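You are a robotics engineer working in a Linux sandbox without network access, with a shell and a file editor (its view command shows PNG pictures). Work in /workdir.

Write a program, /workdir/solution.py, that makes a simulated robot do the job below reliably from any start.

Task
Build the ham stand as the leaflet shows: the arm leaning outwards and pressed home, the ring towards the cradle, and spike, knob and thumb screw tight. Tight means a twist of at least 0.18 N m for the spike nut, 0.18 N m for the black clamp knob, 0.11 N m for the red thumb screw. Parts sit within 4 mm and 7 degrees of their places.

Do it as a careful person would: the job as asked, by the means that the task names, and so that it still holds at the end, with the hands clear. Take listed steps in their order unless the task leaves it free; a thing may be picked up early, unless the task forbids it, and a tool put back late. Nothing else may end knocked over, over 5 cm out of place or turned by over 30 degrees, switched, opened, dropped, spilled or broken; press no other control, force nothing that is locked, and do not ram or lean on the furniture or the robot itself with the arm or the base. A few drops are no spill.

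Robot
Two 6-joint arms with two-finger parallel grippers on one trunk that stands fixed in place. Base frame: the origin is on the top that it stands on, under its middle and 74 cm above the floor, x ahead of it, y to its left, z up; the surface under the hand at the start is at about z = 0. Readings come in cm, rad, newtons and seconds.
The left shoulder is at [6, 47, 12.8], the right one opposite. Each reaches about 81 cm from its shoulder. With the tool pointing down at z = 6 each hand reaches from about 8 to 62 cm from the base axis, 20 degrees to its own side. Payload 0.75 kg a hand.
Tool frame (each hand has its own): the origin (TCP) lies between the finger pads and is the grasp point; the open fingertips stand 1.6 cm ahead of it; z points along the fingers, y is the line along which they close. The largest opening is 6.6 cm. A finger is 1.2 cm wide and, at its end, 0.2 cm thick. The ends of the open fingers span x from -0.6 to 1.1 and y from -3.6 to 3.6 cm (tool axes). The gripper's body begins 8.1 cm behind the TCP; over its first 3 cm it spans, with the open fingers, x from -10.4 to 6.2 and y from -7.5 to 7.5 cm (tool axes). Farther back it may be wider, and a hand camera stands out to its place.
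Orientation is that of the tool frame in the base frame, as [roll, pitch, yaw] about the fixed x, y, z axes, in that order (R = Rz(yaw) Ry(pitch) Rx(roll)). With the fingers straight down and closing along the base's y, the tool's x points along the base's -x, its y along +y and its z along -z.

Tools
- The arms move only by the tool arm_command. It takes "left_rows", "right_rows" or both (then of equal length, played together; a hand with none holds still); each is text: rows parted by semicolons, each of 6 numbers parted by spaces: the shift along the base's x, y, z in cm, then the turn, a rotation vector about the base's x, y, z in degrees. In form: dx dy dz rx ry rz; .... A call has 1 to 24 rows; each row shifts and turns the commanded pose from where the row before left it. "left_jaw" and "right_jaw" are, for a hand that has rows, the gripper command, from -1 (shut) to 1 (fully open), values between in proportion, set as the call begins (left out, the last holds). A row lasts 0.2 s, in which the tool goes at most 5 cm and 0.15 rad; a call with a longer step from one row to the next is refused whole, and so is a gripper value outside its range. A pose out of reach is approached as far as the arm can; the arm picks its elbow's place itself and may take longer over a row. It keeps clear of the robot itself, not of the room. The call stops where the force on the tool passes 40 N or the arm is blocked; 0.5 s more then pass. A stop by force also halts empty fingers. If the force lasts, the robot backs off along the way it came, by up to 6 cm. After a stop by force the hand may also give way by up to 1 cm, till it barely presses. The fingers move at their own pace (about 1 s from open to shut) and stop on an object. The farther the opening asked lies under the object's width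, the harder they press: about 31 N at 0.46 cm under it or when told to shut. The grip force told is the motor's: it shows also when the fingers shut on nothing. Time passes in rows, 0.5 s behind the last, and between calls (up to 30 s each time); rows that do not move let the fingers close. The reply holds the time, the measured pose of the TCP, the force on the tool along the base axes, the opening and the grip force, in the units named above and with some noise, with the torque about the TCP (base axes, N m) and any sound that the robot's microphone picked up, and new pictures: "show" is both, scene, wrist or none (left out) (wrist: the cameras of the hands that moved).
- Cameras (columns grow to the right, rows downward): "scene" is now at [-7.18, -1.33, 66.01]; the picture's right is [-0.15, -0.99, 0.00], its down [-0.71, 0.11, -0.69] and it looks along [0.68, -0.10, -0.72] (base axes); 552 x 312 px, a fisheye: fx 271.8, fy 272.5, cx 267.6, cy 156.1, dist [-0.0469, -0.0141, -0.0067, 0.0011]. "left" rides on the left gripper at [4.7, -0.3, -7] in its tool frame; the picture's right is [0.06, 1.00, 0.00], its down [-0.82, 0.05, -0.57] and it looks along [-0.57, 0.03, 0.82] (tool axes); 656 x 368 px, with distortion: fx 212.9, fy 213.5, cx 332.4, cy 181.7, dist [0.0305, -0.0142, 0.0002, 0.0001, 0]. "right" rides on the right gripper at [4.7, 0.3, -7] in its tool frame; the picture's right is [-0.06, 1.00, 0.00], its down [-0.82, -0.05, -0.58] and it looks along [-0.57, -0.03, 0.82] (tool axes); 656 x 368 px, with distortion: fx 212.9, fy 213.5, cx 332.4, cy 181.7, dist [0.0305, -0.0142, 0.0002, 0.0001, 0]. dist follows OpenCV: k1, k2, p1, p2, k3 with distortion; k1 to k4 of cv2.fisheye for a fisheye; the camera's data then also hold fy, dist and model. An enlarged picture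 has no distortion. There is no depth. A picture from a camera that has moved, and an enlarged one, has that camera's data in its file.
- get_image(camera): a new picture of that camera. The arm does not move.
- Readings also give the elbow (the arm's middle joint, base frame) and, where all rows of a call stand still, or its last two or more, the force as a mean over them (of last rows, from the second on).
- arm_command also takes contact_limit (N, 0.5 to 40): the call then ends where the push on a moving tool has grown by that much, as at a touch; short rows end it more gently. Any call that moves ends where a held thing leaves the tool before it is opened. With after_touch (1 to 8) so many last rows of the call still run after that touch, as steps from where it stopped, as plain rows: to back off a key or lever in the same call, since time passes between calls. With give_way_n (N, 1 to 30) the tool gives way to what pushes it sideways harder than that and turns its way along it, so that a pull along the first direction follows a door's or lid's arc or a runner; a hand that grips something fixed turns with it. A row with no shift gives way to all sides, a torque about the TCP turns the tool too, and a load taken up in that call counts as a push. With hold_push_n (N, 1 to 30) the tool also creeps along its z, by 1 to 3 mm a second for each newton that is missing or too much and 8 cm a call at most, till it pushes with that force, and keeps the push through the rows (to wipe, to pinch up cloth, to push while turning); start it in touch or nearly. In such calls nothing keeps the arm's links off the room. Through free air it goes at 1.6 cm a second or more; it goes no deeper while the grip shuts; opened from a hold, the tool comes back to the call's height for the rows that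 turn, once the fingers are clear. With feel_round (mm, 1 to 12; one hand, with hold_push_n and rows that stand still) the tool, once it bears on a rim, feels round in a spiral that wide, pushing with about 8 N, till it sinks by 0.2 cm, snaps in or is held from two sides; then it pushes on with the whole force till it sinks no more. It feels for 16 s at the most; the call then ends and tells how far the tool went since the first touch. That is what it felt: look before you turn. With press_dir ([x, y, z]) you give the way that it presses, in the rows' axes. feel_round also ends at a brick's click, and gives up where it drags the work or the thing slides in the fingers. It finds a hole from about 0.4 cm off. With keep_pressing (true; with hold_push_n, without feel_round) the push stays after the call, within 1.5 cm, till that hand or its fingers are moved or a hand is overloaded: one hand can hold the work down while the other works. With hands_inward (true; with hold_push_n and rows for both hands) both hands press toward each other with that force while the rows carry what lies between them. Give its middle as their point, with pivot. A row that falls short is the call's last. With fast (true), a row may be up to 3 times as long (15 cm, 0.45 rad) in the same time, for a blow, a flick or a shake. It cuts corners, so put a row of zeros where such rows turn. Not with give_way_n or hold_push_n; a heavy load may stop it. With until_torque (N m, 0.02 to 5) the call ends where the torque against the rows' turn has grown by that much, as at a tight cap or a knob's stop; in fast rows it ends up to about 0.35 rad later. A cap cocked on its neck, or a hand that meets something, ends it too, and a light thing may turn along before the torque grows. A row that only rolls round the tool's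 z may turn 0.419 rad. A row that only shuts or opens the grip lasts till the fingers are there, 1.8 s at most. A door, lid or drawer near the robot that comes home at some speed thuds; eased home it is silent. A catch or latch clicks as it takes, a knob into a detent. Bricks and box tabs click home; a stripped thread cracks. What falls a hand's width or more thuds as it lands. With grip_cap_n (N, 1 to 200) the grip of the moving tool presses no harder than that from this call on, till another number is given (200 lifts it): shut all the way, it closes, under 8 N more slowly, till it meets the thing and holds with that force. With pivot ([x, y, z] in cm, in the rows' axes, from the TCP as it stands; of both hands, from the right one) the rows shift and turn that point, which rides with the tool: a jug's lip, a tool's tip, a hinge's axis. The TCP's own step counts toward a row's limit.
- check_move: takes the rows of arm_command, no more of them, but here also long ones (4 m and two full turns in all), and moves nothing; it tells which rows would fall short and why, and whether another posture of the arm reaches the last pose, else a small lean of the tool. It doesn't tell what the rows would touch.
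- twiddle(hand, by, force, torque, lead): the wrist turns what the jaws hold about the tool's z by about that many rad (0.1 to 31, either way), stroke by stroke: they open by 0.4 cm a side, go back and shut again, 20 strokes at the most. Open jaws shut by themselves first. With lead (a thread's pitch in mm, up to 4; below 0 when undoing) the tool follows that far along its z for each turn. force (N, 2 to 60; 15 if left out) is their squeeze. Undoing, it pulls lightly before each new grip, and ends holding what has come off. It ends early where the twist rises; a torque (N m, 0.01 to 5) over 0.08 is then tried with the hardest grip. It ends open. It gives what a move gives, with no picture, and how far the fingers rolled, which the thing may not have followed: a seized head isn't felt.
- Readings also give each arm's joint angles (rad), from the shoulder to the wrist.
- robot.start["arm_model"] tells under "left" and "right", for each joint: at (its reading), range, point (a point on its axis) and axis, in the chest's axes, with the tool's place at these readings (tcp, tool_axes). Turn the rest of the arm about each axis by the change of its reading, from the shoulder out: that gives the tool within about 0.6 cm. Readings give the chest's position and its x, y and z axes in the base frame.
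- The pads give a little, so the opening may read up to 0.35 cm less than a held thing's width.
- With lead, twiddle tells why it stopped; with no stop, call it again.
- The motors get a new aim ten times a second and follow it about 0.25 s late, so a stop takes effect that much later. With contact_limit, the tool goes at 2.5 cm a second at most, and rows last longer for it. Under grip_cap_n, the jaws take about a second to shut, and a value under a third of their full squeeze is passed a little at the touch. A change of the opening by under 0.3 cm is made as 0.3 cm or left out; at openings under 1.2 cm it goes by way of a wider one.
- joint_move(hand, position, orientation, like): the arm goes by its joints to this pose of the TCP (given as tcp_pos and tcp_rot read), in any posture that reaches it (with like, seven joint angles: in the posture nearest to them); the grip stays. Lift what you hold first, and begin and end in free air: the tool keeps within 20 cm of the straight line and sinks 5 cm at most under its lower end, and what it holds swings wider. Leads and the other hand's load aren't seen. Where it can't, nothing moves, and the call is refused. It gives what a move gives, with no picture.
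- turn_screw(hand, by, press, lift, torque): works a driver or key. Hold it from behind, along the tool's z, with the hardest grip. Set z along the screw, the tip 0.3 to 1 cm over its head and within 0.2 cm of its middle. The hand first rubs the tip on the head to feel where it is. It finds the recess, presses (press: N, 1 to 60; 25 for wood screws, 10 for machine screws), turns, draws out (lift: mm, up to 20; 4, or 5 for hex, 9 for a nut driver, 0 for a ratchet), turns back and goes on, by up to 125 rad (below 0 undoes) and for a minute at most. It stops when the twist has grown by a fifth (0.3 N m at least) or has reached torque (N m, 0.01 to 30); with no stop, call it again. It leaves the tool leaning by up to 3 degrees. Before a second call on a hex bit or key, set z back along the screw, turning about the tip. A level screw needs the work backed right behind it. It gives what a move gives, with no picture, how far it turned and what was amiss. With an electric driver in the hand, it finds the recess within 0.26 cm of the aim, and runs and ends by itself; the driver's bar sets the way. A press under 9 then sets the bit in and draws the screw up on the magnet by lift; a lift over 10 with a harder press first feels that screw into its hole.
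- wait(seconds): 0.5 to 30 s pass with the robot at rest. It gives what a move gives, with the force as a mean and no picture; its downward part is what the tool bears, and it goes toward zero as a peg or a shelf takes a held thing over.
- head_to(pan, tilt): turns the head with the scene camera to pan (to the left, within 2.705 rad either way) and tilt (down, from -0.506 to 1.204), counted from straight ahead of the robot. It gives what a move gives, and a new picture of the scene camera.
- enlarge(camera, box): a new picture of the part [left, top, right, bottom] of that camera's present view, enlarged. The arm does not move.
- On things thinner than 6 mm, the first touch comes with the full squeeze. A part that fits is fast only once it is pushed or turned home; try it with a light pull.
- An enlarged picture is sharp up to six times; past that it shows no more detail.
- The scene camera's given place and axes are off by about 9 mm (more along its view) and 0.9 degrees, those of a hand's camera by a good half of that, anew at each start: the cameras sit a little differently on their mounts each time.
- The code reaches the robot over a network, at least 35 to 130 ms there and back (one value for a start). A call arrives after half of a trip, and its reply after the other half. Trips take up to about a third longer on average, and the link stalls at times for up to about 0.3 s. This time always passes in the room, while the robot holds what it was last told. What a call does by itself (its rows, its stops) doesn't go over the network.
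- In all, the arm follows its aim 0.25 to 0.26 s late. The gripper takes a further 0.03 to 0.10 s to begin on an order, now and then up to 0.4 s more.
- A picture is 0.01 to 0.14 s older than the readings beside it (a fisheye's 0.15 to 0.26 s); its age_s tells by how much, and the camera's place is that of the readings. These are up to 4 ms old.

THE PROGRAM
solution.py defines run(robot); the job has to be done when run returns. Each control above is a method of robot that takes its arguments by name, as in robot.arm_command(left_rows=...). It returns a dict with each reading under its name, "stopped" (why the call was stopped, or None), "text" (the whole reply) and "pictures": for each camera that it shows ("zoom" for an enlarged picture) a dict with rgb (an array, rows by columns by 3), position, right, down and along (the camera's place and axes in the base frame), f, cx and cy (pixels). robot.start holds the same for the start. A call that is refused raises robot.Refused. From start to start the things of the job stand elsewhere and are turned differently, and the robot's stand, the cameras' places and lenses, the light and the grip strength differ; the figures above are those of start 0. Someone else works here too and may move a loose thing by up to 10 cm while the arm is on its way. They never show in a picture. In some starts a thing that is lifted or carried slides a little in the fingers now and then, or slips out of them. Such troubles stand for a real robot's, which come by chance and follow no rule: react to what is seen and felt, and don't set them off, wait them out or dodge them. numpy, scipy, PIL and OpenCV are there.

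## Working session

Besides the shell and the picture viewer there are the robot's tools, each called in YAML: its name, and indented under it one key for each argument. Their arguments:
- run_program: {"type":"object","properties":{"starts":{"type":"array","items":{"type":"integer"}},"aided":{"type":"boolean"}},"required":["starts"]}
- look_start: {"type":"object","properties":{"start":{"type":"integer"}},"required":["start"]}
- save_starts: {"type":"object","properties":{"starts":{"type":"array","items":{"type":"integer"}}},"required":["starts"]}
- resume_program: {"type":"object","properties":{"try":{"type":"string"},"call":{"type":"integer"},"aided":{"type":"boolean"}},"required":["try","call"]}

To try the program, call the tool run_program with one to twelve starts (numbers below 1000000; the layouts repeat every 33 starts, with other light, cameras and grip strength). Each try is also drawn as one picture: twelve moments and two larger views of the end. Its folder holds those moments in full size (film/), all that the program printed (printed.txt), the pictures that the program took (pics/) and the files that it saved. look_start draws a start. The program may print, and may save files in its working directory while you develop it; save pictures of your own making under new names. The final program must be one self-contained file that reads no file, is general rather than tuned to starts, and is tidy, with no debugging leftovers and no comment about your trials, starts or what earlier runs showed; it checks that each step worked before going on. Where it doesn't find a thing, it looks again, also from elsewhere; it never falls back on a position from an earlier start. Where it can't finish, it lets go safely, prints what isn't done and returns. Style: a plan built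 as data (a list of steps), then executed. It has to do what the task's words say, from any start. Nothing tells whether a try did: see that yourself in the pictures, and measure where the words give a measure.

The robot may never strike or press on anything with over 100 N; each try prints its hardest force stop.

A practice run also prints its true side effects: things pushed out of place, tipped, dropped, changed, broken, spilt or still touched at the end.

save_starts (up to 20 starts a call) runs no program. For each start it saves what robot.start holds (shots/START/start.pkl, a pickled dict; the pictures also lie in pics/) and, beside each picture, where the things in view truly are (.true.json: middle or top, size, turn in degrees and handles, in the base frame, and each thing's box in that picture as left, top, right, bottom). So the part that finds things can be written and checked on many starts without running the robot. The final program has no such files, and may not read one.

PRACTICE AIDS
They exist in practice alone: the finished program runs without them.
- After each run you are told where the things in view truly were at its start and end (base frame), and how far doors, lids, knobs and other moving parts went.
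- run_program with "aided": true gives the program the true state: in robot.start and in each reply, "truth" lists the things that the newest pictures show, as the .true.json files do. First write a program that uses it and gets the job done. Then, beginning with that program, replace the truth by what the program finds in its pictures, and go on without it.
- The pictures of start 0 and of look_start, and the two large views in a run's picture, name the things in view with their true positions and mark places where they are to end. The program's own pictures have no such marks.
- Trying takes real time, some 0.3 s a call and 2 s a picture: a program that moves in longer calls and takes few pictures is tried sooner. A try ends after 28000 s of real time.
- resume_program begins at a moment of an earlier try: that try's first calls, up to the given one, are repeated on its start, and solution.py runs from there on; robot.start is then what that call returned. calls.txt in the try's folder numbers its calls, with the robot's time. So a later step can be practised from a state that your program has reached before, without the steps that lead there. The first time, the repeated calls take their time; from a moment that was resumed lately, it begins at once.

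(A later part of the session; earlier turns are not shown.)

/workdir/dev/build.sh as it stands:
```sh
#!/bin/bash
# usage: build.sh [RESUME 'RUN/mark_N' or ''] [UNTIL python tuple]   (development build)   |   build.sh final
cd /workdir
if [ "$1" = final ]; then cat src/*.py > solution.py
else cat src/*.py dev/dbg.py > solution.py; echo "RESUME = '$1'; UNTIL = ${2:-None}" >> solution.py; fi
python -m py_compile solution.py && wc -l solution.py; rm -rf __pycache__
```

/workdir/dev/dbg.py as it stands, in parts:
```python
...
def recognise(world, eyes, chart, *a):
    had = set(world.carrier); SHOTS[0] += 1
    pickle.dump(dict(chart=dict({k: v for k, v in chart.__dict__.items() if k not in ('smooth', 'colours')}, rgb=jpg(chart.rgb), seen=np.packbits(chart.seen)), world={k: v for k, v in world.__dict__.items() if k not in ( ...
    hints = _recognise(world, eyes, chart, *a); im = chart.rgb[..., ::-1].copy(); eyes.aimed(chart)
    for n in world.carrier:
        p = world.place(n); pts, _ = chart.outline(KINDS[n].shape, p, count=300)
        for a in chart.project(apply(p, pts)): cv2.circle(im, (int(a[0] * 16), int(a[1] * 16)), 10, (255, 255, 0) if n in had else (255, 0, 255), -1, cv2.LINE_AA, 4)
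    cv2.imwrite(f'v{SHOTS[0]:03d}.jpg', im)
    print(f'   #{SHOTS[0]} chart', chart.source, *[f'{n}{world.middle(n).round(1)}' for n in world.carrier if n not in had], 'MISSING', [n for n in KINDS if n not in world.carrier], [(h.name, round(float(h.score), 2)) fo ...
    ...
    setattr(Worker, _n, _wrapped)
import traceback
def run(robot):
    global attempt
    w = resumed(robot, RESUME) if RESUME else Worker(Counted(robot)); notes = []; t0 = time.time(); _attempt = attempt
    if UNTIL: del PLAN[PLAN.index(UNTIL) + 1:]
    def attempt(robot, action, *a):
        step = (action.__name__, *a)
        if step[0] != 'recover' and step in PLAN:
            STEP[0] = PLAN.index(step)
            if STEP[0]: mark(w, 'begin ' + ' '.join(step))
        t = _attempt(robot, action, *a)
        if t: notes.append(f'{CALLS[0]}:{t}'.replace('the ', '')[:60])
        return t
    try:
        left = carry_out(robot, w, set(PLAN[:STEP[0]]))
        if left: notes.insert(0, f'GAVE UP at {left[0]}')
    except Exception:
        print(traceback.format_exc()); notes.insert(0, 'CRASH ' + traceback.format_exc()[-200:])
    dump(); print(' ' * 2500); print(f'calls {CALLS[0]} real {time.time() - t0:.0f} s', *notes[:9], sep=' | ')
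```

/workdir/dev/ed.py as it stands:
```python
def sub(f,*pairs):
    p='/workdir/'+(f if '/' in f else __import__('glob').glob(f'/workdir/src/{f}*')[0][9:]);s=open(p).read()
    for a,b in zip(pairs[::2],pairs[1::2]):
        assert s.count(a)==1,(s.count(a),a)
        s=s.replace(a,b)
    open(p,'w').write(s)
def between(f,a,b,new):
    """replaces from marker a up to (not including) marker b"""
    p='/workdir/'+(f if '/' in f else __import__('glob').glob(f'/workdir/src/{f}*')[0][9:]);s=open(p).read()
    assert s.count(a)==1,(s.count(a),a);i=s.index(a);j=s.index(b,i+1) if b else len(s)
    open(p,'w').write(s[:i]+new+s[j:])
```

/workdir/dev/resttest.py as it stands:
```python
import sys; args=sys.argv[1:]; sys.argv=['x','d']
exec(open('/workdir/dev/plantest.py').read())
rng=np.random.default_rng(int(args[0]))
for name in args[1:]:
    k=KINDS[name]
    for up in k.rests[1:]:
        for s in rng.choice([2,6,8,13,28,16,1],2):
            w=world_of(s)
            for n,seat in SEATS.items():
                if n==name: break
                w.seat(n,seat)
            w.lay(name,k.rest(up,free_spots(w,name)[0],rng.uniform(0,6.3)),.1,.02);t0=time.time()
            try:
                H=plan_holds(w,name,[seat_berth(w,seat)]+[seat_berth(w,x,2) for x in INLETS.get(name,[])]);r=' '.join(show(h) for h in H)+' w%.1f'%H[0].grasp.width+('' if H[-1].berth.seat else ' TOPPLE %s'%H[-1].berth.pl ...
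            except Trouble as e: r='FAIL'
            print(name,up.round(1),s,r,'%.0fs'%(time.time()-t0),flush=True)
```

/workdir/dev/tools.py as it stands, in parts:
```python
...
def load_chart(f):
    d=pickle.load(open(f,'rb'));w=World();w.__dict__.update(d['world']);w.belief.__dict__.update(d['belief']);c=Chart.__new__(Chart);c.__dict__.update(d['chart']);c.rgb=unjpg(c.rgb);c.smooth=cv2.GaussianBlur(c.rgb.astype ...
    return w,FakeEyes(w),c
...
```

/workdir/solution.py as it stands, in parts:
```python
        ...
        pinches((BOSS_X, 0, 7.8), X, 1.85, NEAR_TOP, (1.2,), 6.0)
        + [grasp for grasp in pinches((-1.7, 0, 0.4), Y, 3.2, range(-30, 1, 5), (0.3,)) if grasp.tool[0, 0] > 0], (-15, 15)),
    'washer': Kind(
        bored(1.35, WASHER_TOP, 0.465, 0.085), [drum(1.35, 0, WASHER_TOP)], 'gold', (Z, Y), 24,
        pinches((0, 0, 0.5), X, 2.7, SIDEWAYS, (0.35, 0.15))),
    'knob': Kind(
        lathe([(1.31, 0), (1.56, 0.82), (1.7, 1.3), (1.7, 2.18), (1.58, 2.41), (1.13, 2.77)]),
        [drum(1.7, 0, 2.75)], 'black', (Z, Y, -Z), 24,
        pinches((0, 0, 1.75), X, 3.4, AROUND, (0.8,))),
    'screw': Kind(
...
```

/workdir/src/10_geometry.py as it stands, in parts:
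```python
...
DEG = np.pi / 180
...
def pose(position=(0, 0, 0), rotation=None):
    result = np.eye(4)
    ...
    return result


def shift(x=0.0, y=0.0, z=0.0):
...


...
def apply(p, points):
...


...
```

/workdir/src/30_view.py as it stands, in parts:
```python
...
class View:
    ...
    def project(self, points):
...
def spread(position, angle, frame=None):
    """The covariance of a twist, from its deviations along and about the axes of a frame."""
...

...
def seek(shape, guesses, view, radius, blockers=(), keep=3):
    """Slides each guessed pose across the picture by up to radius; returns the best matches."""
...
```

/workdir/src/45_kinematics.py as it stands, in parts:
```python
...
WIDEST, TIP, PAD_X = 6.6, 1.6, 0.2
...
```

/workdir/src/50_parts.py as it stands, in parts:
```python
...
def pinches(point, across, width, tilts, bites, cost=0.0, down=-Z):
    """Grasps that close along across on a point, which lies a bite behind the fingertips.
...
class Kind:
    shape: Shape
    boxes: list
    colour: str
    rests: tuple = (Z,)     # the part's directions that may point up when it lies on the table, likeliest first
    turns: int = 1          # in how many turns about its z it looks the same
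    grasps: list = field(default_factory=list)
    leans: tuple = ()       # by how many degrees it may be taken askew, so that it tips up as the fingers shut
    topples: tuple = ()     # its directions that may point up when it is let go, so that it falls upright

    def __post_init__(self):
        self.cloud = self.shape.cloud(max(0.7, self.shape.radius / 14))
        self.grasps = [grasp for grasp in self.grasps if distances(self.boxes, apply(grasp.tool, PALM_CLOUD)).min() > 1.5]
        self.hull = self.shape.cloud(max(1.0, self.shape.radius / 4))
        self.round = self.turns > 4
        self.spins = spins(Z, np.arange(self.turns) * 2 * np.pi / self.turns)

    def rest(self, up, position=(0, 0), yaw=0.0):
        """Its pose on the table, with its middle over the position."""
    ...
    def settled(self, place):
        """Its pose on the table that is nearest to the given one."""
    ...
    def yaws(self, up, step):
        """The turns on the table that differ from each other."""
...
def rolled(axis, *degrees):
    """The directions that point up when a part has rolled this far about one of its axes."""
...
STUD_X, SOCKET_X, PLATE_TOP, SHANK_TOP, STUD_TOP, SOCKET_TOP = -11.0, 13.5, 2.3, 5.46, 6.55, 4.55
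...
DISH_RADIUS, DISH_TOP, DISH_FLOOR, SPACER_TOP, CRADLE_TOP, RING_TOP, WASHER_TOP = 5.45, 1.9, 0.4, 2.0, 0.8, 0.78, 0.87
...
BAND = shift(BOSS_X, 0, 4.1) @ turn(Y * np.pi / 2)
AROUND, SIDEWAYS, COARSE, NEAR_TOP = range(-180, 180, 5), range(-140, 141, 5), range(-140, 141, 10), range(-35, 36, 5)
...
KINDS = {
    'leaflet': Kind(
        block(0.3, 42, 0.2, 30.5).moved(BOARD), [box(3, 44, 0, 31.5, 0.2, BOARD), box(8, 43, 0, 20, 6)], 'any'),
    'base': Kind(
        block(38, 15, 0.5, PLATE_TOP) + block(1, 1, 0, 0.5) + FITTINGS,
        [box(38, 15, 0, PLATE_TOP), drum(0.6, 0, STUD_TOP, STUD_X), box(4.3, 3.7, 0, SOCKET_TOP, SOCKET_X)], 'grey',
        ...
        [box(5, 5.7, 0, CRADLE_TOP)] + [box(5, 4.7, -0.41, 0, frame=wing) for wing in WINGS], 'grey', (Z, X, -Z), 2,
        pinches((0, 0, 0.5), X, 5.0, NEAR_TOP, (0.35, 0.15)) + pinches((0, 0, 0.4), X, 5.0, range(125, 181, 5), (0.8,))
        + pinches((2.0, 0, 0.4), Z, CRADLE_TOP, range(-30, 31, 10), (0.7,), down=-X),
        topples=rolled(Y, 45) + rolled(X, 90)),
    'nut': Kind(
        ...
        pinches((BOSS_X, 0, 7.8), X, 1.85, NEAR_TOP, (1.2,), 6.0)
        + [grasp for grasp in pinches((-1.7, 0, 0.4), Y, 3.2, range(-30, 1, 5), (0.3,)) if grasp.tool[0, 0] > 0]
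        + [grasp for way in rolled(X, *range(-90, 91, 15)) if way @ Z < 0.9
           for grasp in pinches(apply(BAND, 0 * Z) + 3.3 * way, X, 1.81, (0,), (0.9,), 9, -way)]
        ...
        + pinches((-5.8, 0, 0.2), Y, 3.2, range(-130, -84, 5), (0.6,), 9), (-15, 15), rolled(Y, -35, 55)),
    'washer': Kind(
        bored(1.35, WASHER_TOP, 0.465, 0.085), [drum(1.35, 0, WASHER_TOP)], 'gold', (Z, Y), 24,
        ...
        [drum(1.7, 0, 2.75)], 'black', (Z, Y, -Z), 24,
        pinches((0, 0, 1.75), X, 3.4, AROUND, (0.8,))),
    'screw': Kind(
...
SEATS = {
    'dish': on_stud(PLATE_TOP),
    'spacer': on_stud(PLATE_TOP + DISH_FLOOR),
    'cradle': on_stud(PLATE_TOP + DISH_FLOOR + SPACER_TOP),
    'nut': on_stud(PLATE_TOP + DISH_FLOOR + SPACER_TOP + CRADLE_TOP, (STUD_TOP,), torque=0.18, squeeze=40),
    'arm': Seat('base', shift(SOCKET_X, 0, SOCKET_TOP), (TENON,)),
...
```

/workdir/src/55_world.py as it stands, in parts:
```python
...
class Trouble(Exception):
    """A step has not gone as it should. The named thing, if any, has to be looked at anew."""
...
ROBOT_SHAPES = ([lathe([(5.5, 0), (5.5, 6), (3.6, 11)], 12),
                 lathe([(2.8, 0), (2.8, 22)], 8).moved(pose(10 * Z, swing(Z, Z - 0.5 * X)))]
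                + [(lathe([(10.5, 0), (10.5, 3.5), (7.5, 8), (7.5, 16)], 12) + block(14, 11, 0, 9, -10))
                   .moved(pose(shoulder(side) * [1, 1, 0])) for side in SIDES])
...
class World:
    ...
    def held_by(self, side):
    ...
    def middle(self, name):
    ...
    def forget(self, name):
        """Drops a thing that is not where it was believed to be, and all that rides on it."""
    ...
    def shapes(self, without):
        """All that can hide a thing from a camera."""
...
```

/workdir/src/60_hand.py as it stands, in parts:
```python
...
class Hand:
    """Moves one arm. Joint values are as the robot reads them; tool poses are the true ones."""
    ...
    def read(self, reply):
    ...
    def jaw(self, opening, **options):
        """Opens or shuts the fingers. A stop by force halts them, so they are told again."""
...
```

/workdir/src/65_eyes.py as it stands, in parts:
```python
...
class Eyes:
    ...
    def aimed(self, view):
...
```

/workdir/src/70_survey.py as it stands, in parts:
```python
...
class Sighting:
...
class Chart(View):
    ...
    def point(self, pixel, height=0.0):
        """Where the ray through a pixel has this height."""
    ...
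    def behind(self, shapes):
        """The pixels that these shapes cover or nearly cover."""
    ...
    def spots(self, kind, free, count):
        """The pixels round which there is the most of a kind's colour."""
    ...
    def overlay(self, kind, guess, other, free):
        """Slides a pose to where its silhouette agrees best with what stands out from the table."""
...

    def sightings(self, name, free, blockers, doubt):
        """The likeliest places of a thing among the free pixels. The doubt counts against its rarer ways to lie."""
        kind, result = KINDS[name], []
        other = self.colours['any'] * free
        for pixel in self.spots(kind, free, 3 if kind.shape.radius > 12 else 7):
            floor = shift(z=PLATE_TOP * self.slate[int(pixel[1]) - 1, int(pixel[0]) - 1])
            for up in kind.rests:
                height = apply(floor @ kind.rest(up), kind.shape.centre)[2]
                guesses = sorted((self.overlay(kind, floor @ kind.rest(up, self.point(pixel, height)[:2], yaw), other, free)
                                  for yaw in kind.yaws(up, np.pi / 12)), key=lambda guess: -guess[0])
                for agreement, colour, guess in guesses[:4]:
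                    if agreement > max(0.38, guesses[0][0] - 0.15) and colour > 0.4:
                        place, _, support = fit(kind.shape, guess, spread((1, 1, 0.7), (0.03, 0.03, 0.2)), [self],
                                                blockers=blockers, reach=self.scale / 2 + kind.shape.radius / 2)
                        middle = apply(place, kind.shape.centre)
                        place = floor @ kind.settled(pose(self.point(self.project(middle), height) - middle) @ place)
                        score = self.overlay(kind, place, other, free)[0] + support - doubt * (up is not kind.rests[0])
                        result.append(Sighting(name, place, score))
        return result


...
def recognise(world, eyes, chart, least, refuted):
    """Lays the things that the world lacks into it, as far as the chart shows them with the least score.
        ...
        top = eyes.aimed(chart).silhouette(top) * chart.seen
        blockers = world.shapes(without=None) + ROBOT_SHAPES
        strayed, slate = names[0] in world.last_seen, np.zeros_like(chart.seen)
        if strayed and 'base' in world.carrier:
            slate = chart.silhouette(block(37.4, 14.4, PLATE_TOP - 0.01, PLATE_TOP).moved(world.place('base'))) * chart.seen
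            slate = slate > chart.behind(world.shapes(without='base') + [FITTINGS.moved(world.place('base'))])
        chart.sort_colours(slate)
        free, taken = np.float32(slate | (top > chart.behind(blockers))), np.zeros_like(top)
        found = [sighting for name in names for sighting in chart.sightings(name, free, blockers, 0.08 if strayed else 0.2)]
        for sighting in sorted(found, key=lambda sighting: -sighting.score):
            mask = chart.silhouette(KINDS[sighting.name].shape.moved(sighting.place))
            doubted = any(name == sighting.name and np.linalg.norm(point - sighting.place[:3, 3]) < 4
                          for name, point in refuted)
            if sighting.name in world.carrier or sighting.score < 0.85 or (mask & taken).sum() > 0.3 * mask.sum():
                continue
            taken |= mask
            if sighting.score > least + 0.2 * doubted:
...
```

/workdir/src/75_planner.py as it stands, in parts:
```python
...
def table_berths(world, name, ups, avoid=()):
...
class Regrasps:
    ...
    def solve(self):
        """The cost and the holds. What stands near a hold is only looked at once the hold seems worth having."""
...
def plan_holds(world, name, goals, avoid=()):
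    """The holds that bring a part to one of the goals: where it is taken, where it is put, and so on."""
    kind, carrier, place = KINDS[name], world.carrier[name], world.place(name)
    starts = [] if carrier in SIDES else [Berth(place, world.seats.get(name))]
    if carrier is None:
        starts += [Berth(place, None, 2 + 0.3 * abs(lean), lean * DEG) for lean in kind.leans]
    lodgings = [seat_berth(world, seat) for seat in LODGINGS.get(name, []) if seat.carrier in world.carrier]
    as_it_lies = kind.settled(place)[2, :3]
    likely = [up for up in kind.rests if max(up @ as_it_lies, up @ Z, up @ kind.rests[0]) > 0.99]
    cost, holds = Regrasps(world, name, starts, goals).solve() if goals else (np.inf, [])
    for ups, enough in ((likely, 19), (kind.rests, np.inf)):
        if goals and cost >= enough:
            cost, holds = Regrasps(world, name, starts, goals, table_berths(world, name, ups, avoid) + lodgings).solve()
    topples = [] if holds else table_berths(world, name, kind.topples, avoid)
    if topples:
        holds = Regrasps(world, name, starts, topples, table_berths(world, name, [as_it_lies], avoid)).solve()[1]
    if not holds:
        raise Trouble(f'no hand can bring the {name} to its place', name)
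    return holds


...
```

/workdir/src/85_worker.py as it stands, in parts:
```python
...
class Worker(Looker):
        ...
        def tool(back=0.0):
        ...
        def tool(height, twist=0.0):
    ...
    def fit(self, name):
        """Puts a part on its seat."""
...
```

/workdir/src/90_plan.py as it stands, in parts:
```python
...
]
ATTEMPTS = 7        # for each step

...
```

```bash
cd /workdir && cat > /tmp/e.py <<'EOF'
exec(open('/workdir/dev/ed.py').read())
sub('50', "X, 3.4, AROUND, (0.8,))", "X, 3.4, AROUND, (0.8, 0.4))",
'''    topples: tuple = ()     # its directions that may point up when it is let go, so that it falls upright
''', '''    rescues: tuple = ()     # grasps that serve only to right it when it has fallen over
    topples: tuple = ()     # its directions that may then point up as it is let go
''', '''(0.35, 0.15)) + pinches((0, 0, 0.4), X, 5.0, range(125, 181, 5), (0.8,))
        + pinches((2.0, 0, 0.4), Z, CRADLE_TOP, range(-30, 31, 10), (0.7,), down=-X),
''', '''(0.35, 0.15)),
        rescues=(*pinches((0, 0, 0.4), X, 5.0, range(125, 181, 5), (0.8,)),
                 *pinches((2.0, 0, 0.4), Z, CRADLE_TOP, NEAR_TOP, (0.7,), down=-X)),
''')
between('50', " if grasp.tool[0, 0] > 0]\n", "    'washer': Kind(", ''' if grasp.tool[0, 0] > 0],
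        leans=(-15, 15),
        rescues=(*(grasp for way in rolled(X, *range(-90, 91, 15)) if way @ Z < 0.9
                   for grasp in pinches(BAND[:3, 3] + 3.3 * way, X, 1.81, (0,), (0.9,), down=-way)),
                 *pinches((1.2, 0, 0.4), Z, RING_TOP, NEAR_TOP, (0.7,), down=-X),
                 *pinches((-5.8, 0, 0.2), Y, 3.2, range(-130, -84, 5), (0.6,))),
        topples=rolled(X, 0, 59, -59) + rolled(Y, -35, 55)),
''')
sub('75', "table_berths(world, name, [as_it_lies], avoid)).solve()[1]", "grasps=kind.grasps + list(kind.rescues)).solve()[1]",
"topples = [] if holds else", "topples = [] if holds or as_it_lies @ Z > 0.99 else")
EOF
python /tmp/e.py; export OMP_NUM_THREADS=1 OPENBLAS_NUM_THREADS=1; (timeout 570 python dev/resttest.py 0 cradle ring > tmp/pt0.txt 2>&1 & timeout 570 python dev/resttest.py 0 knob > tmp/pt1.txt 2>&1; wait); cat tmp/pt0.txt tmp/pt1.txt | sed 's/  */ /g'
```

```text
cradle [1. 0. 0.] 16 l(50,52 t5) l(50,55 t45) w0.8 TOPPLE [-0.7 0. 0.7] 2s
cradle [1. 0. 0.] 28 l(24,30 t0) l(27,28 t45) w0.8 TOPPLE [-0.7 0. 0.7] 2s
cradle [-0. -0. -1.] 2 l(35,50 t50) l(35,52 t40) w5.0 TOPPLE [0. 1. 0.] 1s
cradle [-0. -0. -1.] 2 l(34,51 t50) l(35,52 t40) w5.0 TOPPLE [0. 1. 0.] 1s
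ring [0. 0.9 0.5] 13 r(7,-21 t54) r(a 31,-15 t5) w1.9 1s
ring [0. 0.9 0.5] 28 r(30,-42 t49) r(a 21,-13 t10) w1.9 0s
ring [ 0. -0.9 0.5] 13 r(12,-20 t29) r(a 31,-15 t30) w1.9 0s
ring [ 0. -0.9 0.5] 1 r(25,-51 t29) r(a 36,-25 t30) w1.9 0s
ring [ 0. 0.8 -0.6] 8 r(26,-54 t54) r(29,-49 t16) w1.8 TOPPLE [0. 0.9 0.5] 5s
ring [ 0. 0.8 -0.6] 1 r(30,-59 t64) r(30,-61 t62) w0.8 TOPPLE [0.6 0. 0.8] 6s
ring [ 0. -0.8 -0.6] 16 r(23,-29 t64) r(8,-27 t62) w0.8 TOPPLE [0.6 0. 0.8] 5s
ring [ 0. -0.8 -0.6] 6 r(19,-23 t39) r(16,-19 t31) w1.8 TOPPLE [ 0. -0.9 0.5] 5s
ring [ 1. 0. -0.1] 2 r(27,-42 t6) r(26,-36 t55) w0.8 TOPPLE [0.6 0. 0.8] 4s
ring [ 1. 0. -0.1] 8 r(32,-50 t6) r(35,-45 t55) w0.8 TOPPLE [0.6 0. 0.8] 4s
ring [-0.8 0. -0.6] 2 r(31,-43 t26) r(35,-35 t45) w3.2 TOPPLE [-0.8 0. 0.6] 4s
ring [-0.8 0. -0.6] 2 r(31,-43 t26) r(35,-35 t45) w3.2 TOPPLE [-0.8 0. 0.6] 4s
knob [0. 1. 0.] 16 r(40,2 t18) r(38,2 t18) l(38,3 t40) l(37,32 t50) l(36,32 t0) l(a 27,23 t0) w3.4 4s
knob [0. 1. 0.] 28 r(30,-31 t40) r(31,-29 t50) r(30,-30 t0) r(a 20,-19 t0) w3.4 1s
knob [-0. -0. -1.] 2 r(16,-1 t40) r(17,-32 t50) r(15,-31 t50) r(20,-6 t40) l(20,-6 t0) l(a 32,21 t0) w3.4 9s
knob [-0. -0. -1.] 2 l(16,1 t30) l(8,12 t60) l(7,12 t40) l(12,17 t50) l(12,18 t0) l(a 32,21 t0) w3.4 9s
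```

```bash
cd /workdir && sed -i 's/^ATTEMPTS = 7 /ATTEMPTS = 9 /' src/90_plan.py && cat > /tmp/e.py <<'EOF'
exec(open('/workdir/dev/ed.py').read())
sub('dev/dbg.py', "import traceback\n", '''NUMBER = int(os.getcwd().split('start')[-1].split('_')[0]) if 'start' in os.getcwd() else 0
DICE = np.random.default_rng(NUMBER); DOOMED = {n for n in SEATS if NUMBER >= 990000 and DICE.random() < 0.6}
_follow = Hand.follow
def follow_dbg(self, corners, **o):
    held = self.world.held_by(self.side)
    if 'opening' in o and held in DOOMED and len(corners) > 2:
        DOOMED.discard(held); _follow(self, corners[:DICE.integers(2, min(len(corners), 7))]); print('INJECTED DROP', held, self.world.middle(held)); self.jaw(WIDEST)
        self.world.forget(held); raise Trouble(f'DROP {held}')
    _follow(self, corners, **o)
Hand.follow = follow_dbg
import traceback
''', "if k not in ('smooth', 'colours')}", "if k not in ('smooth', 'colours', 'slate')}", "*notes[:9]", "*notes[:12]")
EOF
python /tmp/e.py; grep -n "sort_colours" dev/*.py; sed -i 's/c.colours=c.sort_colours()/c.sort_colours(np.zeros_like(c.seen))/' dev/tools.py; cat dev/rec.py; python dev/rec.py runs/031_start53/chart039.pkl runs/031_start53/chart035.pkl runs/031_start53/chart040.pkl; dev/build.sh
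```

```text
dev/tools.py:41:    d=pickle.load(open(f,'rb'));w=World();w.__dict__.update(d['world']);w.belief.__dict__.update(d['belief']);c=Chart.__new__(Chart);c.__dict__.update(d['chart']);c.rgb=unjpg(c.rgb);c.smooth=cv2.GaussianBlur(c.rgb.astype(np.float32),(0,0),.8);c.seen=c.seen if c.seen.ndim==2 else np.unpackbits(c.seen)[:c.width*c.height].reshape(c.height,-1)>0;c.colours=c.sort_colours()
exec(open('/workdir/dev/tools.py').read())
import re
_s=Chart.sightings;ALL=[]
def s2(self,*a):
    r=_s(self,*a);ALL.extend(r);return r
Chart.sightings=s2
def tpos(t): return np.array(t.get('middle_cm',t.get('middle',t.get('position',t.get('center')))))
for f in sys.argv[1:]:
    ALL.clear();w,e,c=load_chart(f);s=int(re.search(r'start(\d+)',f)[1]);T=truth(s)
    recognise(w,e,c,1.18,());out=[]
    for n in KINDS:
        if n not in T or n=='leaflet':continue
        t=[v for k,v in T[n].items() if k in('middle','centre','center','pos','position','xyz')or k.startswith('mid')][0]
        d=lambda p:np.linalg.norm(apply(p,KINDS[n].shape.centre)[:2]-t[:2])
        good=max([x.score for x in ALL if x.name==n and d(x.place)<5],default=0);bad=max([x.score for x in ALL if x.name==n and d(x.place)>=5],default=0)
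        ok=n in w.carrier and d(w.place(n))<5
        if not ok or good-bad<0.3 or good<1.25: out.append('%s%s %.2f/%.2f'%(n,'' if ok else '!!',good,bad))
    print(f[5:-13],*out,sep='  ',flush=True)
031_start53  base 0.00/0.00  holder 0.00/0.00  dish!! 0.00/0.00  spacer!! 0.00/0.00  cradle!! 0.00/0.94  nut 0.00/0.00  arm 0.00/0.00  ring 0.00/0.00  washer 0.00/0.00  knob 0.00/0.00  screw 0.00/0.00
031_start53  base 0.00/0.00  holder 0.00/0.00  dish!! 0.00/0.00  spacer!! 0.00/0.00  cradle!! 0.00/1.69  nut 0.00/0.00  arm 0.00/0.00  ring 0.00/0.00  washer 0.00/0.00  knob 0.00/0.00  screw 0.00/0.00
031_start53  base 0.00/0.00  holder 0.00/0.00  dish!! 0.00/0.00  spacer!! 0.00/0.00  cradle!! 0.00/1.00  nut 0.00/0.00  arm 0.00/0.00  ring 0.00/0.00  washer 0.00/0.00  knob 0.00/0.00  screw 0.00/0.00
2537 solution.py
```

```bash
cd /workdir && cat > /tmp/t.py <<'EOF'
exec(open('/workdir/dev/tools.py').read())
for f in (39,40,45):
    w,e,c=load_chart(f'runs/031_start53/chart0{f}.pkl');k=KINDS['cradle'];e.aimed(c)
    bl=w.shapes(None)+ROBOT_SHAPES;free=np.float32(c.seen>c.behind(bl));other=c.colours['any']*free
    print([c.point(p,2.5)[:2].round() for p in c.spots(k,free,7)])
    G=sorted([c.overlay(k,k.rest(X,np.array([27.2,27.7]),y),other,free)+(y,) for y in k.yaws(X,np.pi/12)],key=lambda g:-g[0])
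    for a,col,g,y in G[:4]:
        p,_,s=fit(k.shape,g,spread((1,1,.7),(.03,.03,.2)),[c],blockers=bl,reach=c.scale/2+k.shape.radius/2);print(f,'%.2f %.2f %.0f sup %.2f'%(a,col,y/DEG,s),apply(p,k.shape.centre),'%.2f'%c.overlay(k,k.settled(p),other,free)[0])
    t=time.time()
    for g in seek(k.shape,[k.rest(up,np.array([26,25.]),y) for up in k.rests for y in k.yaws(up,np.pi/12)],c,6,bl):
        p,_,s=fit(k.shape,g,spread((1,1,.7),(.1,.1,.2)),[c],blockers=bl,reach=6);print('  seek sup %.2f'%s,apply(p,k.shape.centre),p[2,:3],'%.2f'%c.overlay(k,k.settled(p),other,free)[0])
    print(time.time()-t)
EOF
python /tmp/t.py
```

```text
[array([28., 29.])]
39 0.58 0.84 165 sup 0.70 [27.502 27.715  2.4  ] 0.56
39 0.58 0.79 210 sup 0.48 [28.913 24.519  1.698] 0.63
39 0.54 0.82 195 sup 0.27 [28.078 25.384  2.519] 0.51
39 0.53 0.83 180 sup 0.24 [28.066 26.861  2.468] 0.55
  seek sup 0.75 [27.91  27.996  1.641] [ 0.992 -0.089  0.094] 0.57
  seek sup 0.46 [28.889 24.459  1.936] [ 0.992  0.129 -0.005] 0.63
  seek sup 0.41 [29.078 24.081  2.348] [0.989 0.128 0.067] 0.59
0.6813070774078369
[array([ 50., -79.]), array([ 50., -86.]), array([ 50., -86.]), array([ 50., -75.]), array([ 50., -76.]), array([ 50., -76.]), array([ 50., -77.])]
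40 0.38 0.34 165 sup 0.28 [30.578 29.499  2.276] 0.36
40 0.35 0.32 150 sup 0.23 [30.921 29.822  2.28 ] 0.32
40 0.31 0.30 135 sup 0.28 [31.177 30.677  2.323] 0.31
40 0.31 0.29 300 sup 0.20 [24.694 28.24   2.645] 0.29
  seek sup 0.65 [26.526 26.97   3.873] [ 0.999  0.021 -0.049] 0.38
  seek sup 0.36 [27.883 23.952  2.154] [ 0.995  0.096 -0.012] 0.30
  seek sup 0.63 [27.647 27.657  2.806] [ 0.996 -0.059  0.065] 0.38
1.1614394187927246
[array([28., 29.])]
45 0.64 0.87 180 sup 0.36 [29.399 24.57   2.285] 0.62
45 0.64 0.79 165 sup 0.82 [27.545 27.494  2.654] 0.64
45 0.62 0.91 195 sup 0.28 [29.807 23.723  2.025] 0.57
45 0.60 0.80 285 sup 0.25 [25.886 28.708  1.421] 0.61
  seek sup 0.82 [27.551 27.484  2.671] [ 1.    -0.009  0.002] 0.64
  seek sup 0.59 [27.966 23.889  2.088] [ 0.996  0.062 -0.063] 0.57
  seek sup 0.61 [27.819 26.757  3.806] [ 0.999 -0.043 -0.008] 0.63
0.6607146263122559
```

```bash
cd /workdir && cat > /tmp/e.py <<'EOF'
exec(open('/workdir/dev/ed.py').read())
between('70', "    def sightings(self, name", "\n\nBY_SIZE", '''    def sightings(self, name, free, blockers, strayed):
        """The likeliest places of a thing among the free pixels. One that has strayed may well lie in a rare way."""
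        kind, result = KINDS[name], []
        other, radius = self.colours['any'] * free, kind.shape.radius
        for pixel, up in product(self.spots(kind, free, 3 if radius > 12 else 7), kind.rests):
            floor = shift(z=PLATE_TOP * self.slate[int(pixel[1]) - 1, int(pixel[0]) - 1])
            height = apply(floor @ kind.rest(up), kind.shape.centre)[2]
            poses = [floor @ kind.rest(up, self.point(pixel, height)[:2], yaw) for yaw in kind.yaws(up, np.pi / 12)]
            overlays = sorted((self.overlay(kind, guess, other, free) for guess in poses), key=lambda overlay: -overlay[0])
            guesses = [guess for agreement, colour, guess in overlays[:4]
                       if agreement > max(0.38, overlays[0][0] - 0.15) and colour > 0.4]
            if strayed and guesses:
                guesses += seek(kind.shape, poses, self, 0.6 * radius, blockers, 2)
            for guess in guesses:
                place, _, support = fit(kind.shape, guess, spread((1, 1, 0.7), (0.03, 0.03, 0.2)), [self],
                                        blockers=blockers, reach=self.scale / 2 + radius / 2)
                middle = apply(place, kind.shape.centre)
                place = floor @ kind.settled(pose(self.point(self.project(middle), height) - middle) @ place)
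                rarity = (0.08 if strayed else 0.2) * (up is not kind.rests[0])
                result.append(Sighting(name, place, self.overlay(kind, place, other, free)[0] + support - rarity))
        return result
''')
sub('70', "blockers, 0.08 if strayed else 0.2)]", "blockers, strayed)]")
EOF
python /tmp/e.py; cat > dev/refind.py <<'EOF'
exec(open('/workdir/dev/tools.py').read())
name=sys.argv[1]
for f in sys.argv[2:]:
    w,e,c=load_chart(f);w.last_seen[name]=0;t=time.time();H=recognise(w,e,c,9,())
    print(f[-12:],*['%s %.2f %s up%s;'%(h.name,h.score,apply(h.place,KINDS[h.name].shape.centre).round(1),h.place[2,:3].round(1)) for h in H[:3]],'%.0fs'%(time.time()-t))
EOF
python dev/refind.py cradle runs/031_start53/chart0{35,39,40,41,43,45,49}.pkl; dev/build.sh; mkdir -p backups/032; cp src/*.py backups/032
```

```text
chart035.pkl cradle 1.69 [25.4 28.9  2.1] up[0. 0. 1.]; 3s
chart039.pkl cradle 1.18 [27.5 27.7  2.5] up[1. 0. 0.]; cradle 1.06 [28.7 24.5  2.5] up[1. 0. 0.]; 3s
chart040.pkl cradle 1.00 [-10.3  45.4   2.1] up[0. 0. 1.]; 4s
chart041.pkl 0s
chart043.pkl 0s
chart045.pkl cradle 1.39 [27.5 27.6  2.5] up[1. 0. 0.]; cradle 0.90 [29.2 25.   2.5] up[1. 0. 0.]; cradle 0.89 [30.5 11.6  4.8] up[1. 0. 0.]; 3s
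chart049.pkl cradle 1.18 [28.7 22.4  2.1] up[ 0.  0. -1.]; cradle 1.11 [27.7 28.   2.5] up[1. 0. 0.]; 2s
2539 solution.py
```

run_program:
  starts: [66,76,83,87,88,97,86,67,990004,990007,990014,990015]

```text
start 66: the program ran to its end; ended at 1364 s after 760 calls; force stops 0; side effects: none; picture: runs/032_start66/film.png
truly, at the start (base frame, cm): slate stand base middle [31.0, 0.0, 3.3], turned -90.0 degrees; steel drip dish middle [35.4, 31.3, 1.0], turned -131.0 degrees; black spacer middle [29.0, 43.5, 1.0], turned 88.0 degrees; steel ham cradle middle [5.4, 19.6, 2.1], turned -51.0 degrees; hoof ring middle [51.5, -40.6, 4.3], turned 94.0 degrees; thick brass washer middle [53.7, -15.0, 0.5], turned 120.0 degrees; spike nut middle [42.1, 44.1, 1.3], turned 69.0 degrees; wooden stand arm middle [21.5, -28.4, 1.7], turned 171.0 degrees; black clamp knob middle [36.4, -41.1, 1.4], turned 52.0 degrees; red thumb screw middle [10.0, -6.7, 0.9], turned 0.0 degrees; small parts holder middle [39.5, -30.0, 1.2], turned 180.0 degrees; leaflet middle [56.7, 10.4, 13.3], turned -86.0 degrees
truly, at the end (base frame, cm): slate stand base middle [31.0, 0.0, 3.3], turned -90.0 degrees; steel drip dish middle [31.0, 11.0, 3.3], turned -160.0 degrees; black spacer middle [31.1, 11.0, 3.7], turned -47.0 degrees; steel ham cradle middle [31.0, 11.0, 6.8], turned 89.0 degrees; hoof ring middle [31.0, -13.5, 21.1], turned -91.0 degrees; thick brass washer middle [30.9, -16.1, 18.1], turned 65.0 degrees; spike nut middle [31.0, 11.0, 7.5], turned 148.0 degrees; wooden stand arm middle [31.0, -14.6, 10.9], turned -90.0 degrees; black clamp knob middle [31.0, -16.0, 19.9], turned 160.0 degrees; red thumb screw middle [31.0, -10.5, 25.6], turned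 44.0 degrees; small parts holder middle [39.5, -30.0, 1.2], turned 180.0 degrees
                                                                                                                                                                                                                                                                                                                                                                                                                                                                                                                                                                                                                                                                                                                                                                                                                                                                                                                                                                                                                                                                                                                                                                                                                                                                                                                                                                                                                                                                                                                                                                                                                                                                                                                                                                                                                                                                                                                                                                                                                                                                                                                                                                                                                                                                                                                                                                                                              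                                                   
calls 760 real 2258 s | 82:spacer is not where it should be | 294:arm does not go onto base | 331:ring has slipped out of fingers

start 76: the program ran to its end; ended at 506 s after 265 calls; force stops 0; side effects: none; picture: runs/032_start76/film.png
truly, at the start (base frame, cm): slate stand base middle [25.6, 5.3, 3.3], turned 143.0 degrees; steel drip dish middle [43.6, 41.5, 1.0], turned -8.0 degrees; black spacer middle [29.6, 47.2, 1.0], turned -96.0 degrees; steel ham cradle middle [22.2, 33.1, 2.1], turned 178.0 degrees; hoof ring middle [21.5, -20.8, 4.3], turned -50.0 degrees; thick brass washer middle [47.8, -41.0, 0.5], turned 114.0 degrees; spike nut middle [31.3, 34.5, 1.3], turned -24.0 degrees; wooden stand arm middle [20.2, -37.8, 1.7], turned 5.0 degrees; black clamp knob middle [42.0, -34.3, 1.4], turned 152.0 degrees; red thumb screw middle [31.3, -15.4, 0.9], turned -179.0 degrees; leaflet middle [60.9, 4.1, 13.3], turned -84.0 degrees; small parts holder middle [44.5, -25.0, 1.2], turned 180.0 degrees
truly, at the end (base frame, cm): slate stand base middle [25.6, 5.3, 3.3], turned 143.0 degrees; steel drip dish middle [34.4, -1.2, 3.3], turned -89.0 degrees; steel ham cradle middle [34.5, -1.3, 6.8], turned 143.0 degrees; hoof ring middle [21.5, -20.8, 4.3], turned -50.0 degrees; thick brass washer middle [47.8, -41.0, 0.5], turned 114.0 degrees; spike nut middle [34.4, -1.3, 7.5], turned 172.0 degrees; wooden stand arm middle [20.2, -37.8, 1.7], turned 5.0 degrees; black clamp knob middle [42.0, -34.3, 1.4], turned 152.0 degrees; red thumb screw middle [31.3, -15.4, 0.9], turned -179.0 degrees; small parts holder middle [44.5, -25.0, 1.2], turned 180.0 degrees
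                                                                                                                                                                                                                                                                                                                                                                                                                                                                                                                                                                                                                                                                                                                                                                                                                                                                                                                                                                                                                                                                                                                                                                                                                                                                                                                                                                                                                                                                                                                                                                                                                                                                                                                                                                                                                                                                                                                                                                                                                                                                                                                                                                                                                              
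calls 265 real 1252 s | GAVE UP at ('fit', 'arm') | 265:it found no way there; nothing moved | 265:right hand has no free way | 265:right hand has no free way | 265:right hand has no free way | 265:right hand has no free way | 265:right hand has no free way | 265:right hand has no free way | 265:right hand has no free way | 265:right hand has no free way

start 83: the program ran to its end; ended at 1551 s after 837 calls; force stops 0; side effects: ham screw is still touched; picture: runs/032_start83/film.png
truly, at the start (base frame, cm): slate stand base middle [31.3, -2.4, 3.3], turned 0.0 degrees; steel drip dish middle [59.5, 29.6, 1.0], turned 24.0 degrees; black spacer middle [39.0, 36.4, 1.0], turned -91.0 degrees; steel ham cradle middle [27.9, 38.3, 2.1], turned -44.0 degrees; hoof ring middle [20.8, -21.3, 4.3], turned 125.0 degrees; thick brass washer middle [46.9, -36.9, 0.5], turned -10.0 degrees; spike nut middle [47.9, 37.3, 1.3], turned -160.0 degrees; wooden stand arm middle [35.6, -36.6, 1.7], turned 175.0 degrees; black clamp knob middle [22.7, -39.1, 1.4], turned -144.0 degrees; red thumb screw middle [43.8, -32.2, 0.9], turned -146.0 degrees; small parts holder middle [44.5, -25.0, 1.2], turned 180.0 degrees; leaflet middle [63.7, -1.8, 13.3], turned -95.0 degrees
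truly, at the end (base frame, cm): slate stand base middle [27.9, 11.2, 3.3], turned 36.0 degrees; steel drip dish middle [18.9, 4.8, 3.3], turned -77.0 degrees; steel ham cradle middle [19.0, 4.7, 6.8], turned -145.0 degrees; hoof ring middle [38.7, 19.2, 21.1], turned 35.0 degrees; thick brass washer middle [40.9, 20.6, 18.1], turned -80.0 degrees; spike nut middle [19.0, 4.7, 7.5], turned 129.0 degrees; wooden stand arm middle [39.7, 19.8, 10.9], turned 36.0 degrees; black clamp knob middle [40.8, 20.6, 19.9], turned 136.0 degrees; red thumb screw middle [40.5, -22.9, 5.4], turned 28.0 degrees; small parts holder middle [44.5, -23.1, 1.2], turned 174.0 degrees; leaflet middle [63.7, -1.8, 13.3], turned -95.0 degrees
                                                                                                                                                                                                                                                                                                                                                                                                                                                                                                                                                                                                                                                                                                                                                                                                                                                                                                                                                                                                                                                                                                                                                                                                                                                                                                                                                                                                                                                                                                                                                                                                                                                                                                                                      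                                                                                                                                                                                                                                                                                                                                                                                                                                 
calls 837 real 2473 s | GAVE UP at ('fit', 'screw') | 77:dish is not where it should be | 760:screw does not go onto holder | 770:screw does not go onto holder | 779:screw does not go onto holder | 789:screw does not go onto holder | 799:screw does not go onto holder | 808:screw does not go onto holder | 817:screw does not go onto holder | 827:screw does not go onto holder | 837:screw does not go onto holder

start 87: the program ran to its end; ended at 1418 s after 786 calls; force stops 0; side effects: none; picture: runs/032_start87/film.png
truly, at the start (base frame, cm): slate stand base middle [27.2, -9.5, 3.3], turned -10.0 degrees; steel drip dish middle [42.0, 37.1, 1.0], turned 101.0 degrees; black spacer middle [35.9, 19.2, 1.0], turned -99.0 degrees; steel ham cradle middle [13.3, 14.7, 2.1], turned 77.0 degrees; hoof ring middle [54.0, -41.0, 4.3], turned -24.0 degrees; thick brass washer middle [17.4, -58.9, 0.5], turned -173.0 degrees; spike nut middle [15.7, 25.1, 1.3], turned 94.0 degrees; wooden stand arm middle [32.7, -45.6, 1.7], turned 33.0 degrees; black clamp knob middle [22.7, -27.7, 1.4], turned 153.0 degrees; red thumb screw middle [44.0, -29.5, 0.9], turned -29.0 degrees; small parts holder middle [39.5, -40.0, 1.2], turned 180.0 degrees; leaflet middle [60.2, -6.0, 13.3], turned -95.0 degrees
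truly, at the end (base frame, cm): slate stand base middle [25.3, -13.4, 3.3], turned -22.0 degrees; steel drip dish middle [15.1, -9.2, 3.3], turned 50.0 degrees; black spacer middle [15.1, -9.2, 3.7], turned 180.0 degrees; steel ham cradle middle [15.1, -9.2, 6.8], turned -23.0 degrees; hoof ring middle [37.7, -18.5, 21.1], turned -24.0 degrees; thick brass washer middle [40.1, -19.6, 18.1], turned 139.0 degrees; spike nut middle [15.1, -9.2, 7.5], turned 130.0 degrees; wooden stand arm middle [38.8, -19.0, 10.9], turned -22.0 degrees; black clamp knob middle [40.1, -19.5, 19.9], turned -55.0 degrees; red thumb screw middle [35.0, -17.3, 25.6], turned -143.0 degrees; small parts holder middle [39.5, -40.0, 1.2], turned -180.0 degrees
                                                                                                                                                                                                                                                                                                                                                                                                                                                                                                                                                                                                                                                                                                                                                                                                                                                                                                                                                                                                                                                                                                                                                                                                                                                                                                                                                                                                                                                                                                                                                                                                                                                                                                                     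                                                                                                                                                                                                                                                                                                                                                                                                                                                                                                                                                                                                                                                                                                                                                                                                                                                        
calls 786 real 2342 s

start 88: the program ran to its end; ended at 1849 s after 1036 calls; force stops 7, the hardest at 40 N; side effects: none; picture: runs/032_start88/film.png
truly, at the start (base frame, cm): slate stand base middle [29.7, 4.5, 3.3], turned -33.0 degrees; steel drip dish middle [53.9, 37.9, 1.0], turned -87.0 degrees; black spacer middle [29.7, 47.9, 1.0], turned -129.0 degrees; steel ham cradle middle [20.2, 32.7, 2.1], turned 9.0 degrees; hoof ring middle [17.2, -21.7, 4.3], turned -101.0 degrees; thick brass washer middle [22.1, -40.3, 0.5], turned 84.0 degrees; spike nut middle [41.0, 48.8, 1.3], turned 42.0 degrees; wooden stand arm middle [43.5, -43.3, 1.7], turned -34.0 degrees; black clamp knob middle [29.0, -37.9, 1.4], turned 179.0 degrees; red thumb screw middle [32.4, -21.3, 0.9], turned 148.0 degrees; small parts holder middle [44.5, -25.0, 1.2], turned -180.0 degrees; leaflet middle [61.7, 2.2, 13.3], turned -92.0 degrees
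truly, at the end (base frame, cm): slate stand base middle [26.3, 17.9, 3.3], turned -9.0 degrees; steel drip dish middle [15.4, 19.6, 3.3], turned -141.0 degrees; steel ham cradle middle [15.4, 19.6, 6.8], turned -10.0 degrees; hoof ring middle [39.6, 16.0, 21.1], turned -10.0 degrees; thick brass washer middle [42.1, 15.5, 18.1], turned 124.0 degrees; spike nut middle [15.4, 19.6, 7.5], turned 156.0 degrees; wooden stand arm middle [40.7, 15.8, 10.9], turned -8.0 degrees; black clamp knob middle [42.1, 15.6, 19.9], turned -66.0 degrees; red thumb screw middle [36.7, 16.5, 25.6], turned 160.0 degrees
                                                                                                                                                                                                                                                                                                                                                                                                                                                                                                                                                                                                                                                                                                                                                                                                                                                                                                                                                                                                                                                                                                                                                                                                                                                                                                                                                                                                                                                                                                                                                                                                                                                                                                                                                                                                                                                              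                                                                                                                                                                                                                                                                                                                                                                                                                                                
calls 1036 real 2727 s | 175:base does not come within reach | 336:nut is not where it should be | 826:screw does not go onto holder | 838:screw does not go onto holder | 850:screw does not go onto holder | 859:screw does not go onto holder | 868:screw does not go onto holder

start 97: the program ran to its end; ended at 1364 s after 776 calls; force stops 0; side effects: none; picture: runs/032_start97/film.png
truly, at the start (base frame, cm): slate stand base middle [36.0, 5.0, 3.3], turned -90.0 degrees; steel drip dish middle [48.0, 36.6, 1.0], turned 103.0 degrees; black spacer middle [21.6, 19.4, 1.0], turned 82.0 degrees; steel ham cradle middle [19.5, 34.0, 2.1], turned -71.0 degrees; hoof ring middle [22.1, -9.6, 4.3], turned 109.0 degrees; thick brass washer middle [48.1, -5.9, 0.5], turned 52.0 degrees; spike nut middle [49.0, 14.9, 1.3], turned 158.0 degrees; wooden stand arm middle [42.1, -33.4, 1.7], turned 52.0 degrees; black clamp knob middle [30.2, -30.6, 1.4], turned -99.0 degrees; red thumb screw middle [46.5, -18.8, 0.9], turned -32.0 degrees; small parts holder middle [44.5, -25.0, 1.2], turned 180.0 degrees; leaflet middle [63.0, 6.0, 13.3], turned -91.0 degrees
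truly, at the end (base frame, cm): slate stand base middle [29.5, 0.5, 3.3], turned -106.0 degrees; steel drip dish middle [32.5, 11.0, 3.3], turned 77.0 degrees; black spacer middle [32.4, 11.0, 3.7], turned 100.0 degrees; steel ham cradle middle [32.4, 11.0, 6.8], turned -107.0 degrees; hoof ring middle [25.9, -12.5, 21.1], turned -107.0 degrees; thick brass washer middle [25.1, -15.0, 18.1], turned 46.0 degrees; spike nut middle [32.4, 11.0, 7.5], turned 176.0 degrees; wooden stand arm middle [25.5, -13.6, 10.9], turned -106.0 degrees; black clamp knob middle [25.2, -15.0, 19.9], turned -13.0 degrees; red thumb screw middle [26.8, -9.7, 25.6], turned 169.0 degrees; small parts holder middle [44.5, -25.0, 1.2], turned 180.0 degrees
                                                                                                                                                                                                                                                                                                                                                                                                                                                                                                                                                                                                                                                                                                                                                                                                                                                                                                                                                                                                                                                                                                                                                                                                                                                                                                                                                                                                                                                                                                                                                                                                                                                                                                                       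                                                                                                                                                                                                                                                                                                                                                                                                                                                                                                                                                                                                                                                                                                                                                                                                                                                      
calls 776 real 2363 s

start 86: the program ran to its end; ended at 1356 s after 793 calls; force stops 2, the hardest at 40 N; side effects: none; picture: runs/032_start86/film.png
truly, at the start (base frame, cm): slate stand base middle [26.0, 5.0, 3.3], turned -90.0 degrees; steel drip dish middle [49.6, 35.6, 1.0], turned 91.0 degrees; black spacer middle [34.2, 39.3, 1.0], turned 41.0 degrees; steel ham cradle middle [21.8, 36.0, 2.1], turned 138.0 degrees; hoof ring middle [13.2, -31.4, 4.3], turned 22.0 degrees; thick brass washer middle [40.1, -3.9, 0.5], turned 158.0 degrees; spike nut middle [32.6, 52.4, 1.3], turned -56.0 degrees; wooden stand arm middle [44.6, -22.3, 1.7], turned -158.0 degrees; black clamp knob middle [13.4, -4.8, 1.4], turned 41.0 degrees; red thumb screw middle [39.1, -11.4, 0.9], turned -47.0 degrees; leaflet middle [55.7, 1.8, 13.3], turned -86.0 degrees; small parts holder middle [34.5, -25.0, 1.2], turned 180.0 degrees
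truly, at the end (base frame, cm): slate stand base middle [25.6, 1.4, 3.3], turned -90.0 degrees; steel drip dish middle [25.6, 12.5, 3.3], turned 32.0 degrees; black spacer middle [25.6, 12.4, 3.7], turned -21.0 degrees; steel ham cradle middle [25.5, 12.4, 6.8], turned 90.0 degrees; hoof ring middle [25.5, -12.1, 21.1], turned -90.0 degrees; thick brass washer middle [25.5, -14.7, 18.1], turned 119.0 degrees; spike nut middle [25.6, 12.4, 7.5], turned 94.0 degrees; wooden stand arm middle [25.5, -13.2, 10.9], turned -90.0 degrees; black clamp knob middle [25.5, -14.6, 19.9], turned 15.0 degrees; red thumb screw middle [25.5, -9.1, 25.6], turned 14.0 degrees; small parts holder middle [34.5, -25.0, 1.2], turned 180.0 degrees
                                                                                                                                                                                                                                                                                                                                                                                                                                                                                                                                                                                                                                                                                                                                                                                                                                                                                                                                                                                                                                                                                                                                                                                                                                                                                                                                                                                                                                                                                                                                                                                                                                                                                                                              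                                                                                                                                                                                                                                                                                                                                                                                                                                                                                                                                                                                                                                                                                                                                                                                                                                               
calls 793 real 2292 s

start 67: the program ran to its end; ended at 1258 s after 729 calls; force stops 0; side effects: none; picture: runs/032_start67/film.png
truly, at the start (base frame, cm): slate stand base middle [36.0, -15.0, 3.3], turned -90.0 degrees; steel drip dish middle [32.8, 16.5, 1.0], turned -85.0 degrees; steel ham cradle middle [18.3, -15.1, 2.1], turned 139.0 degrees; hoof ring middle [21.7, -42.0, 4.3], turned 171.0 degrees; thick brass washer middle [22.9, -32.0, 0.5], turned 148.0 degrees; spike nut middle [48.8, -0.3, 1.3], turned 21.0 degrees; wooden stand arm middle [23.1, -64.0, 1.7], turned -102.0 degrees; black clamp knob middle [14.9, -24.9, 1.4], turned -5.0 degrees; red thumb screw middle [61.7, -40.3, 0.9], turned 141.0 degrees; small parts holder middle [44.5, -45.0, 1.2], turned 180.0 degrees; leaflet middle [64.7, -12.0, 13.3], turned -84.0 degrees
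truly, at the end (base frame, cm): slate stand base middle [36.0, -15.0, 3.3], turned -90.0 degrees; steel drip dish middle [35.9, -4.0, 3.3], turned -174.0 degrees; black spacer middle [36.1, -4.0, 3.7], turned -48.0 degrees; steel ham cradle middle [36.0, -4.0, 6.8], turned 90.0 degrees; hoof ring middle [36.0, -28.5, 21.1], turned -91.0 degrees; thick brass washer middle [35.9, -31.1, 18.1], turned 102.0 degrees; spike nut middle [36.0, -4.0, 7.5], turned -3.0 degrees; wooden stand arm middle [36.0, -29.6, 10.9], turned -90.0 degrees; black clamp knob middle [36.0, -31.0, 19.9], turned 43.0 degrees; red thumb screw middle [36.0, -25.5, 25.6], turned 126.0 degrees; small parts holder middle [44.5, -45.0, 1.2], turned 180.0 degrees
                                                                                                                                                                                                                                                                                                                                                                                                                                                                                                                                                                                                                                                                                                                                                                                                                                                                                                                                                                                                                                                                                                                                                                                                                                                                                                                                                                                                                                                                                                                                                                                                                                                                                                                        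                                                                                                                                                                                                                                                                                                                                                                                                                                                                                                                                                                                                                                                                                                                                                                                                                 
calls 729 real 2141 s | 71:dish is not where it should be

start 990004: the program ran to its end; ended at 1342 s after 782 calls; force stops 0; side effects: none; picture: runs/032_start990004/film.png
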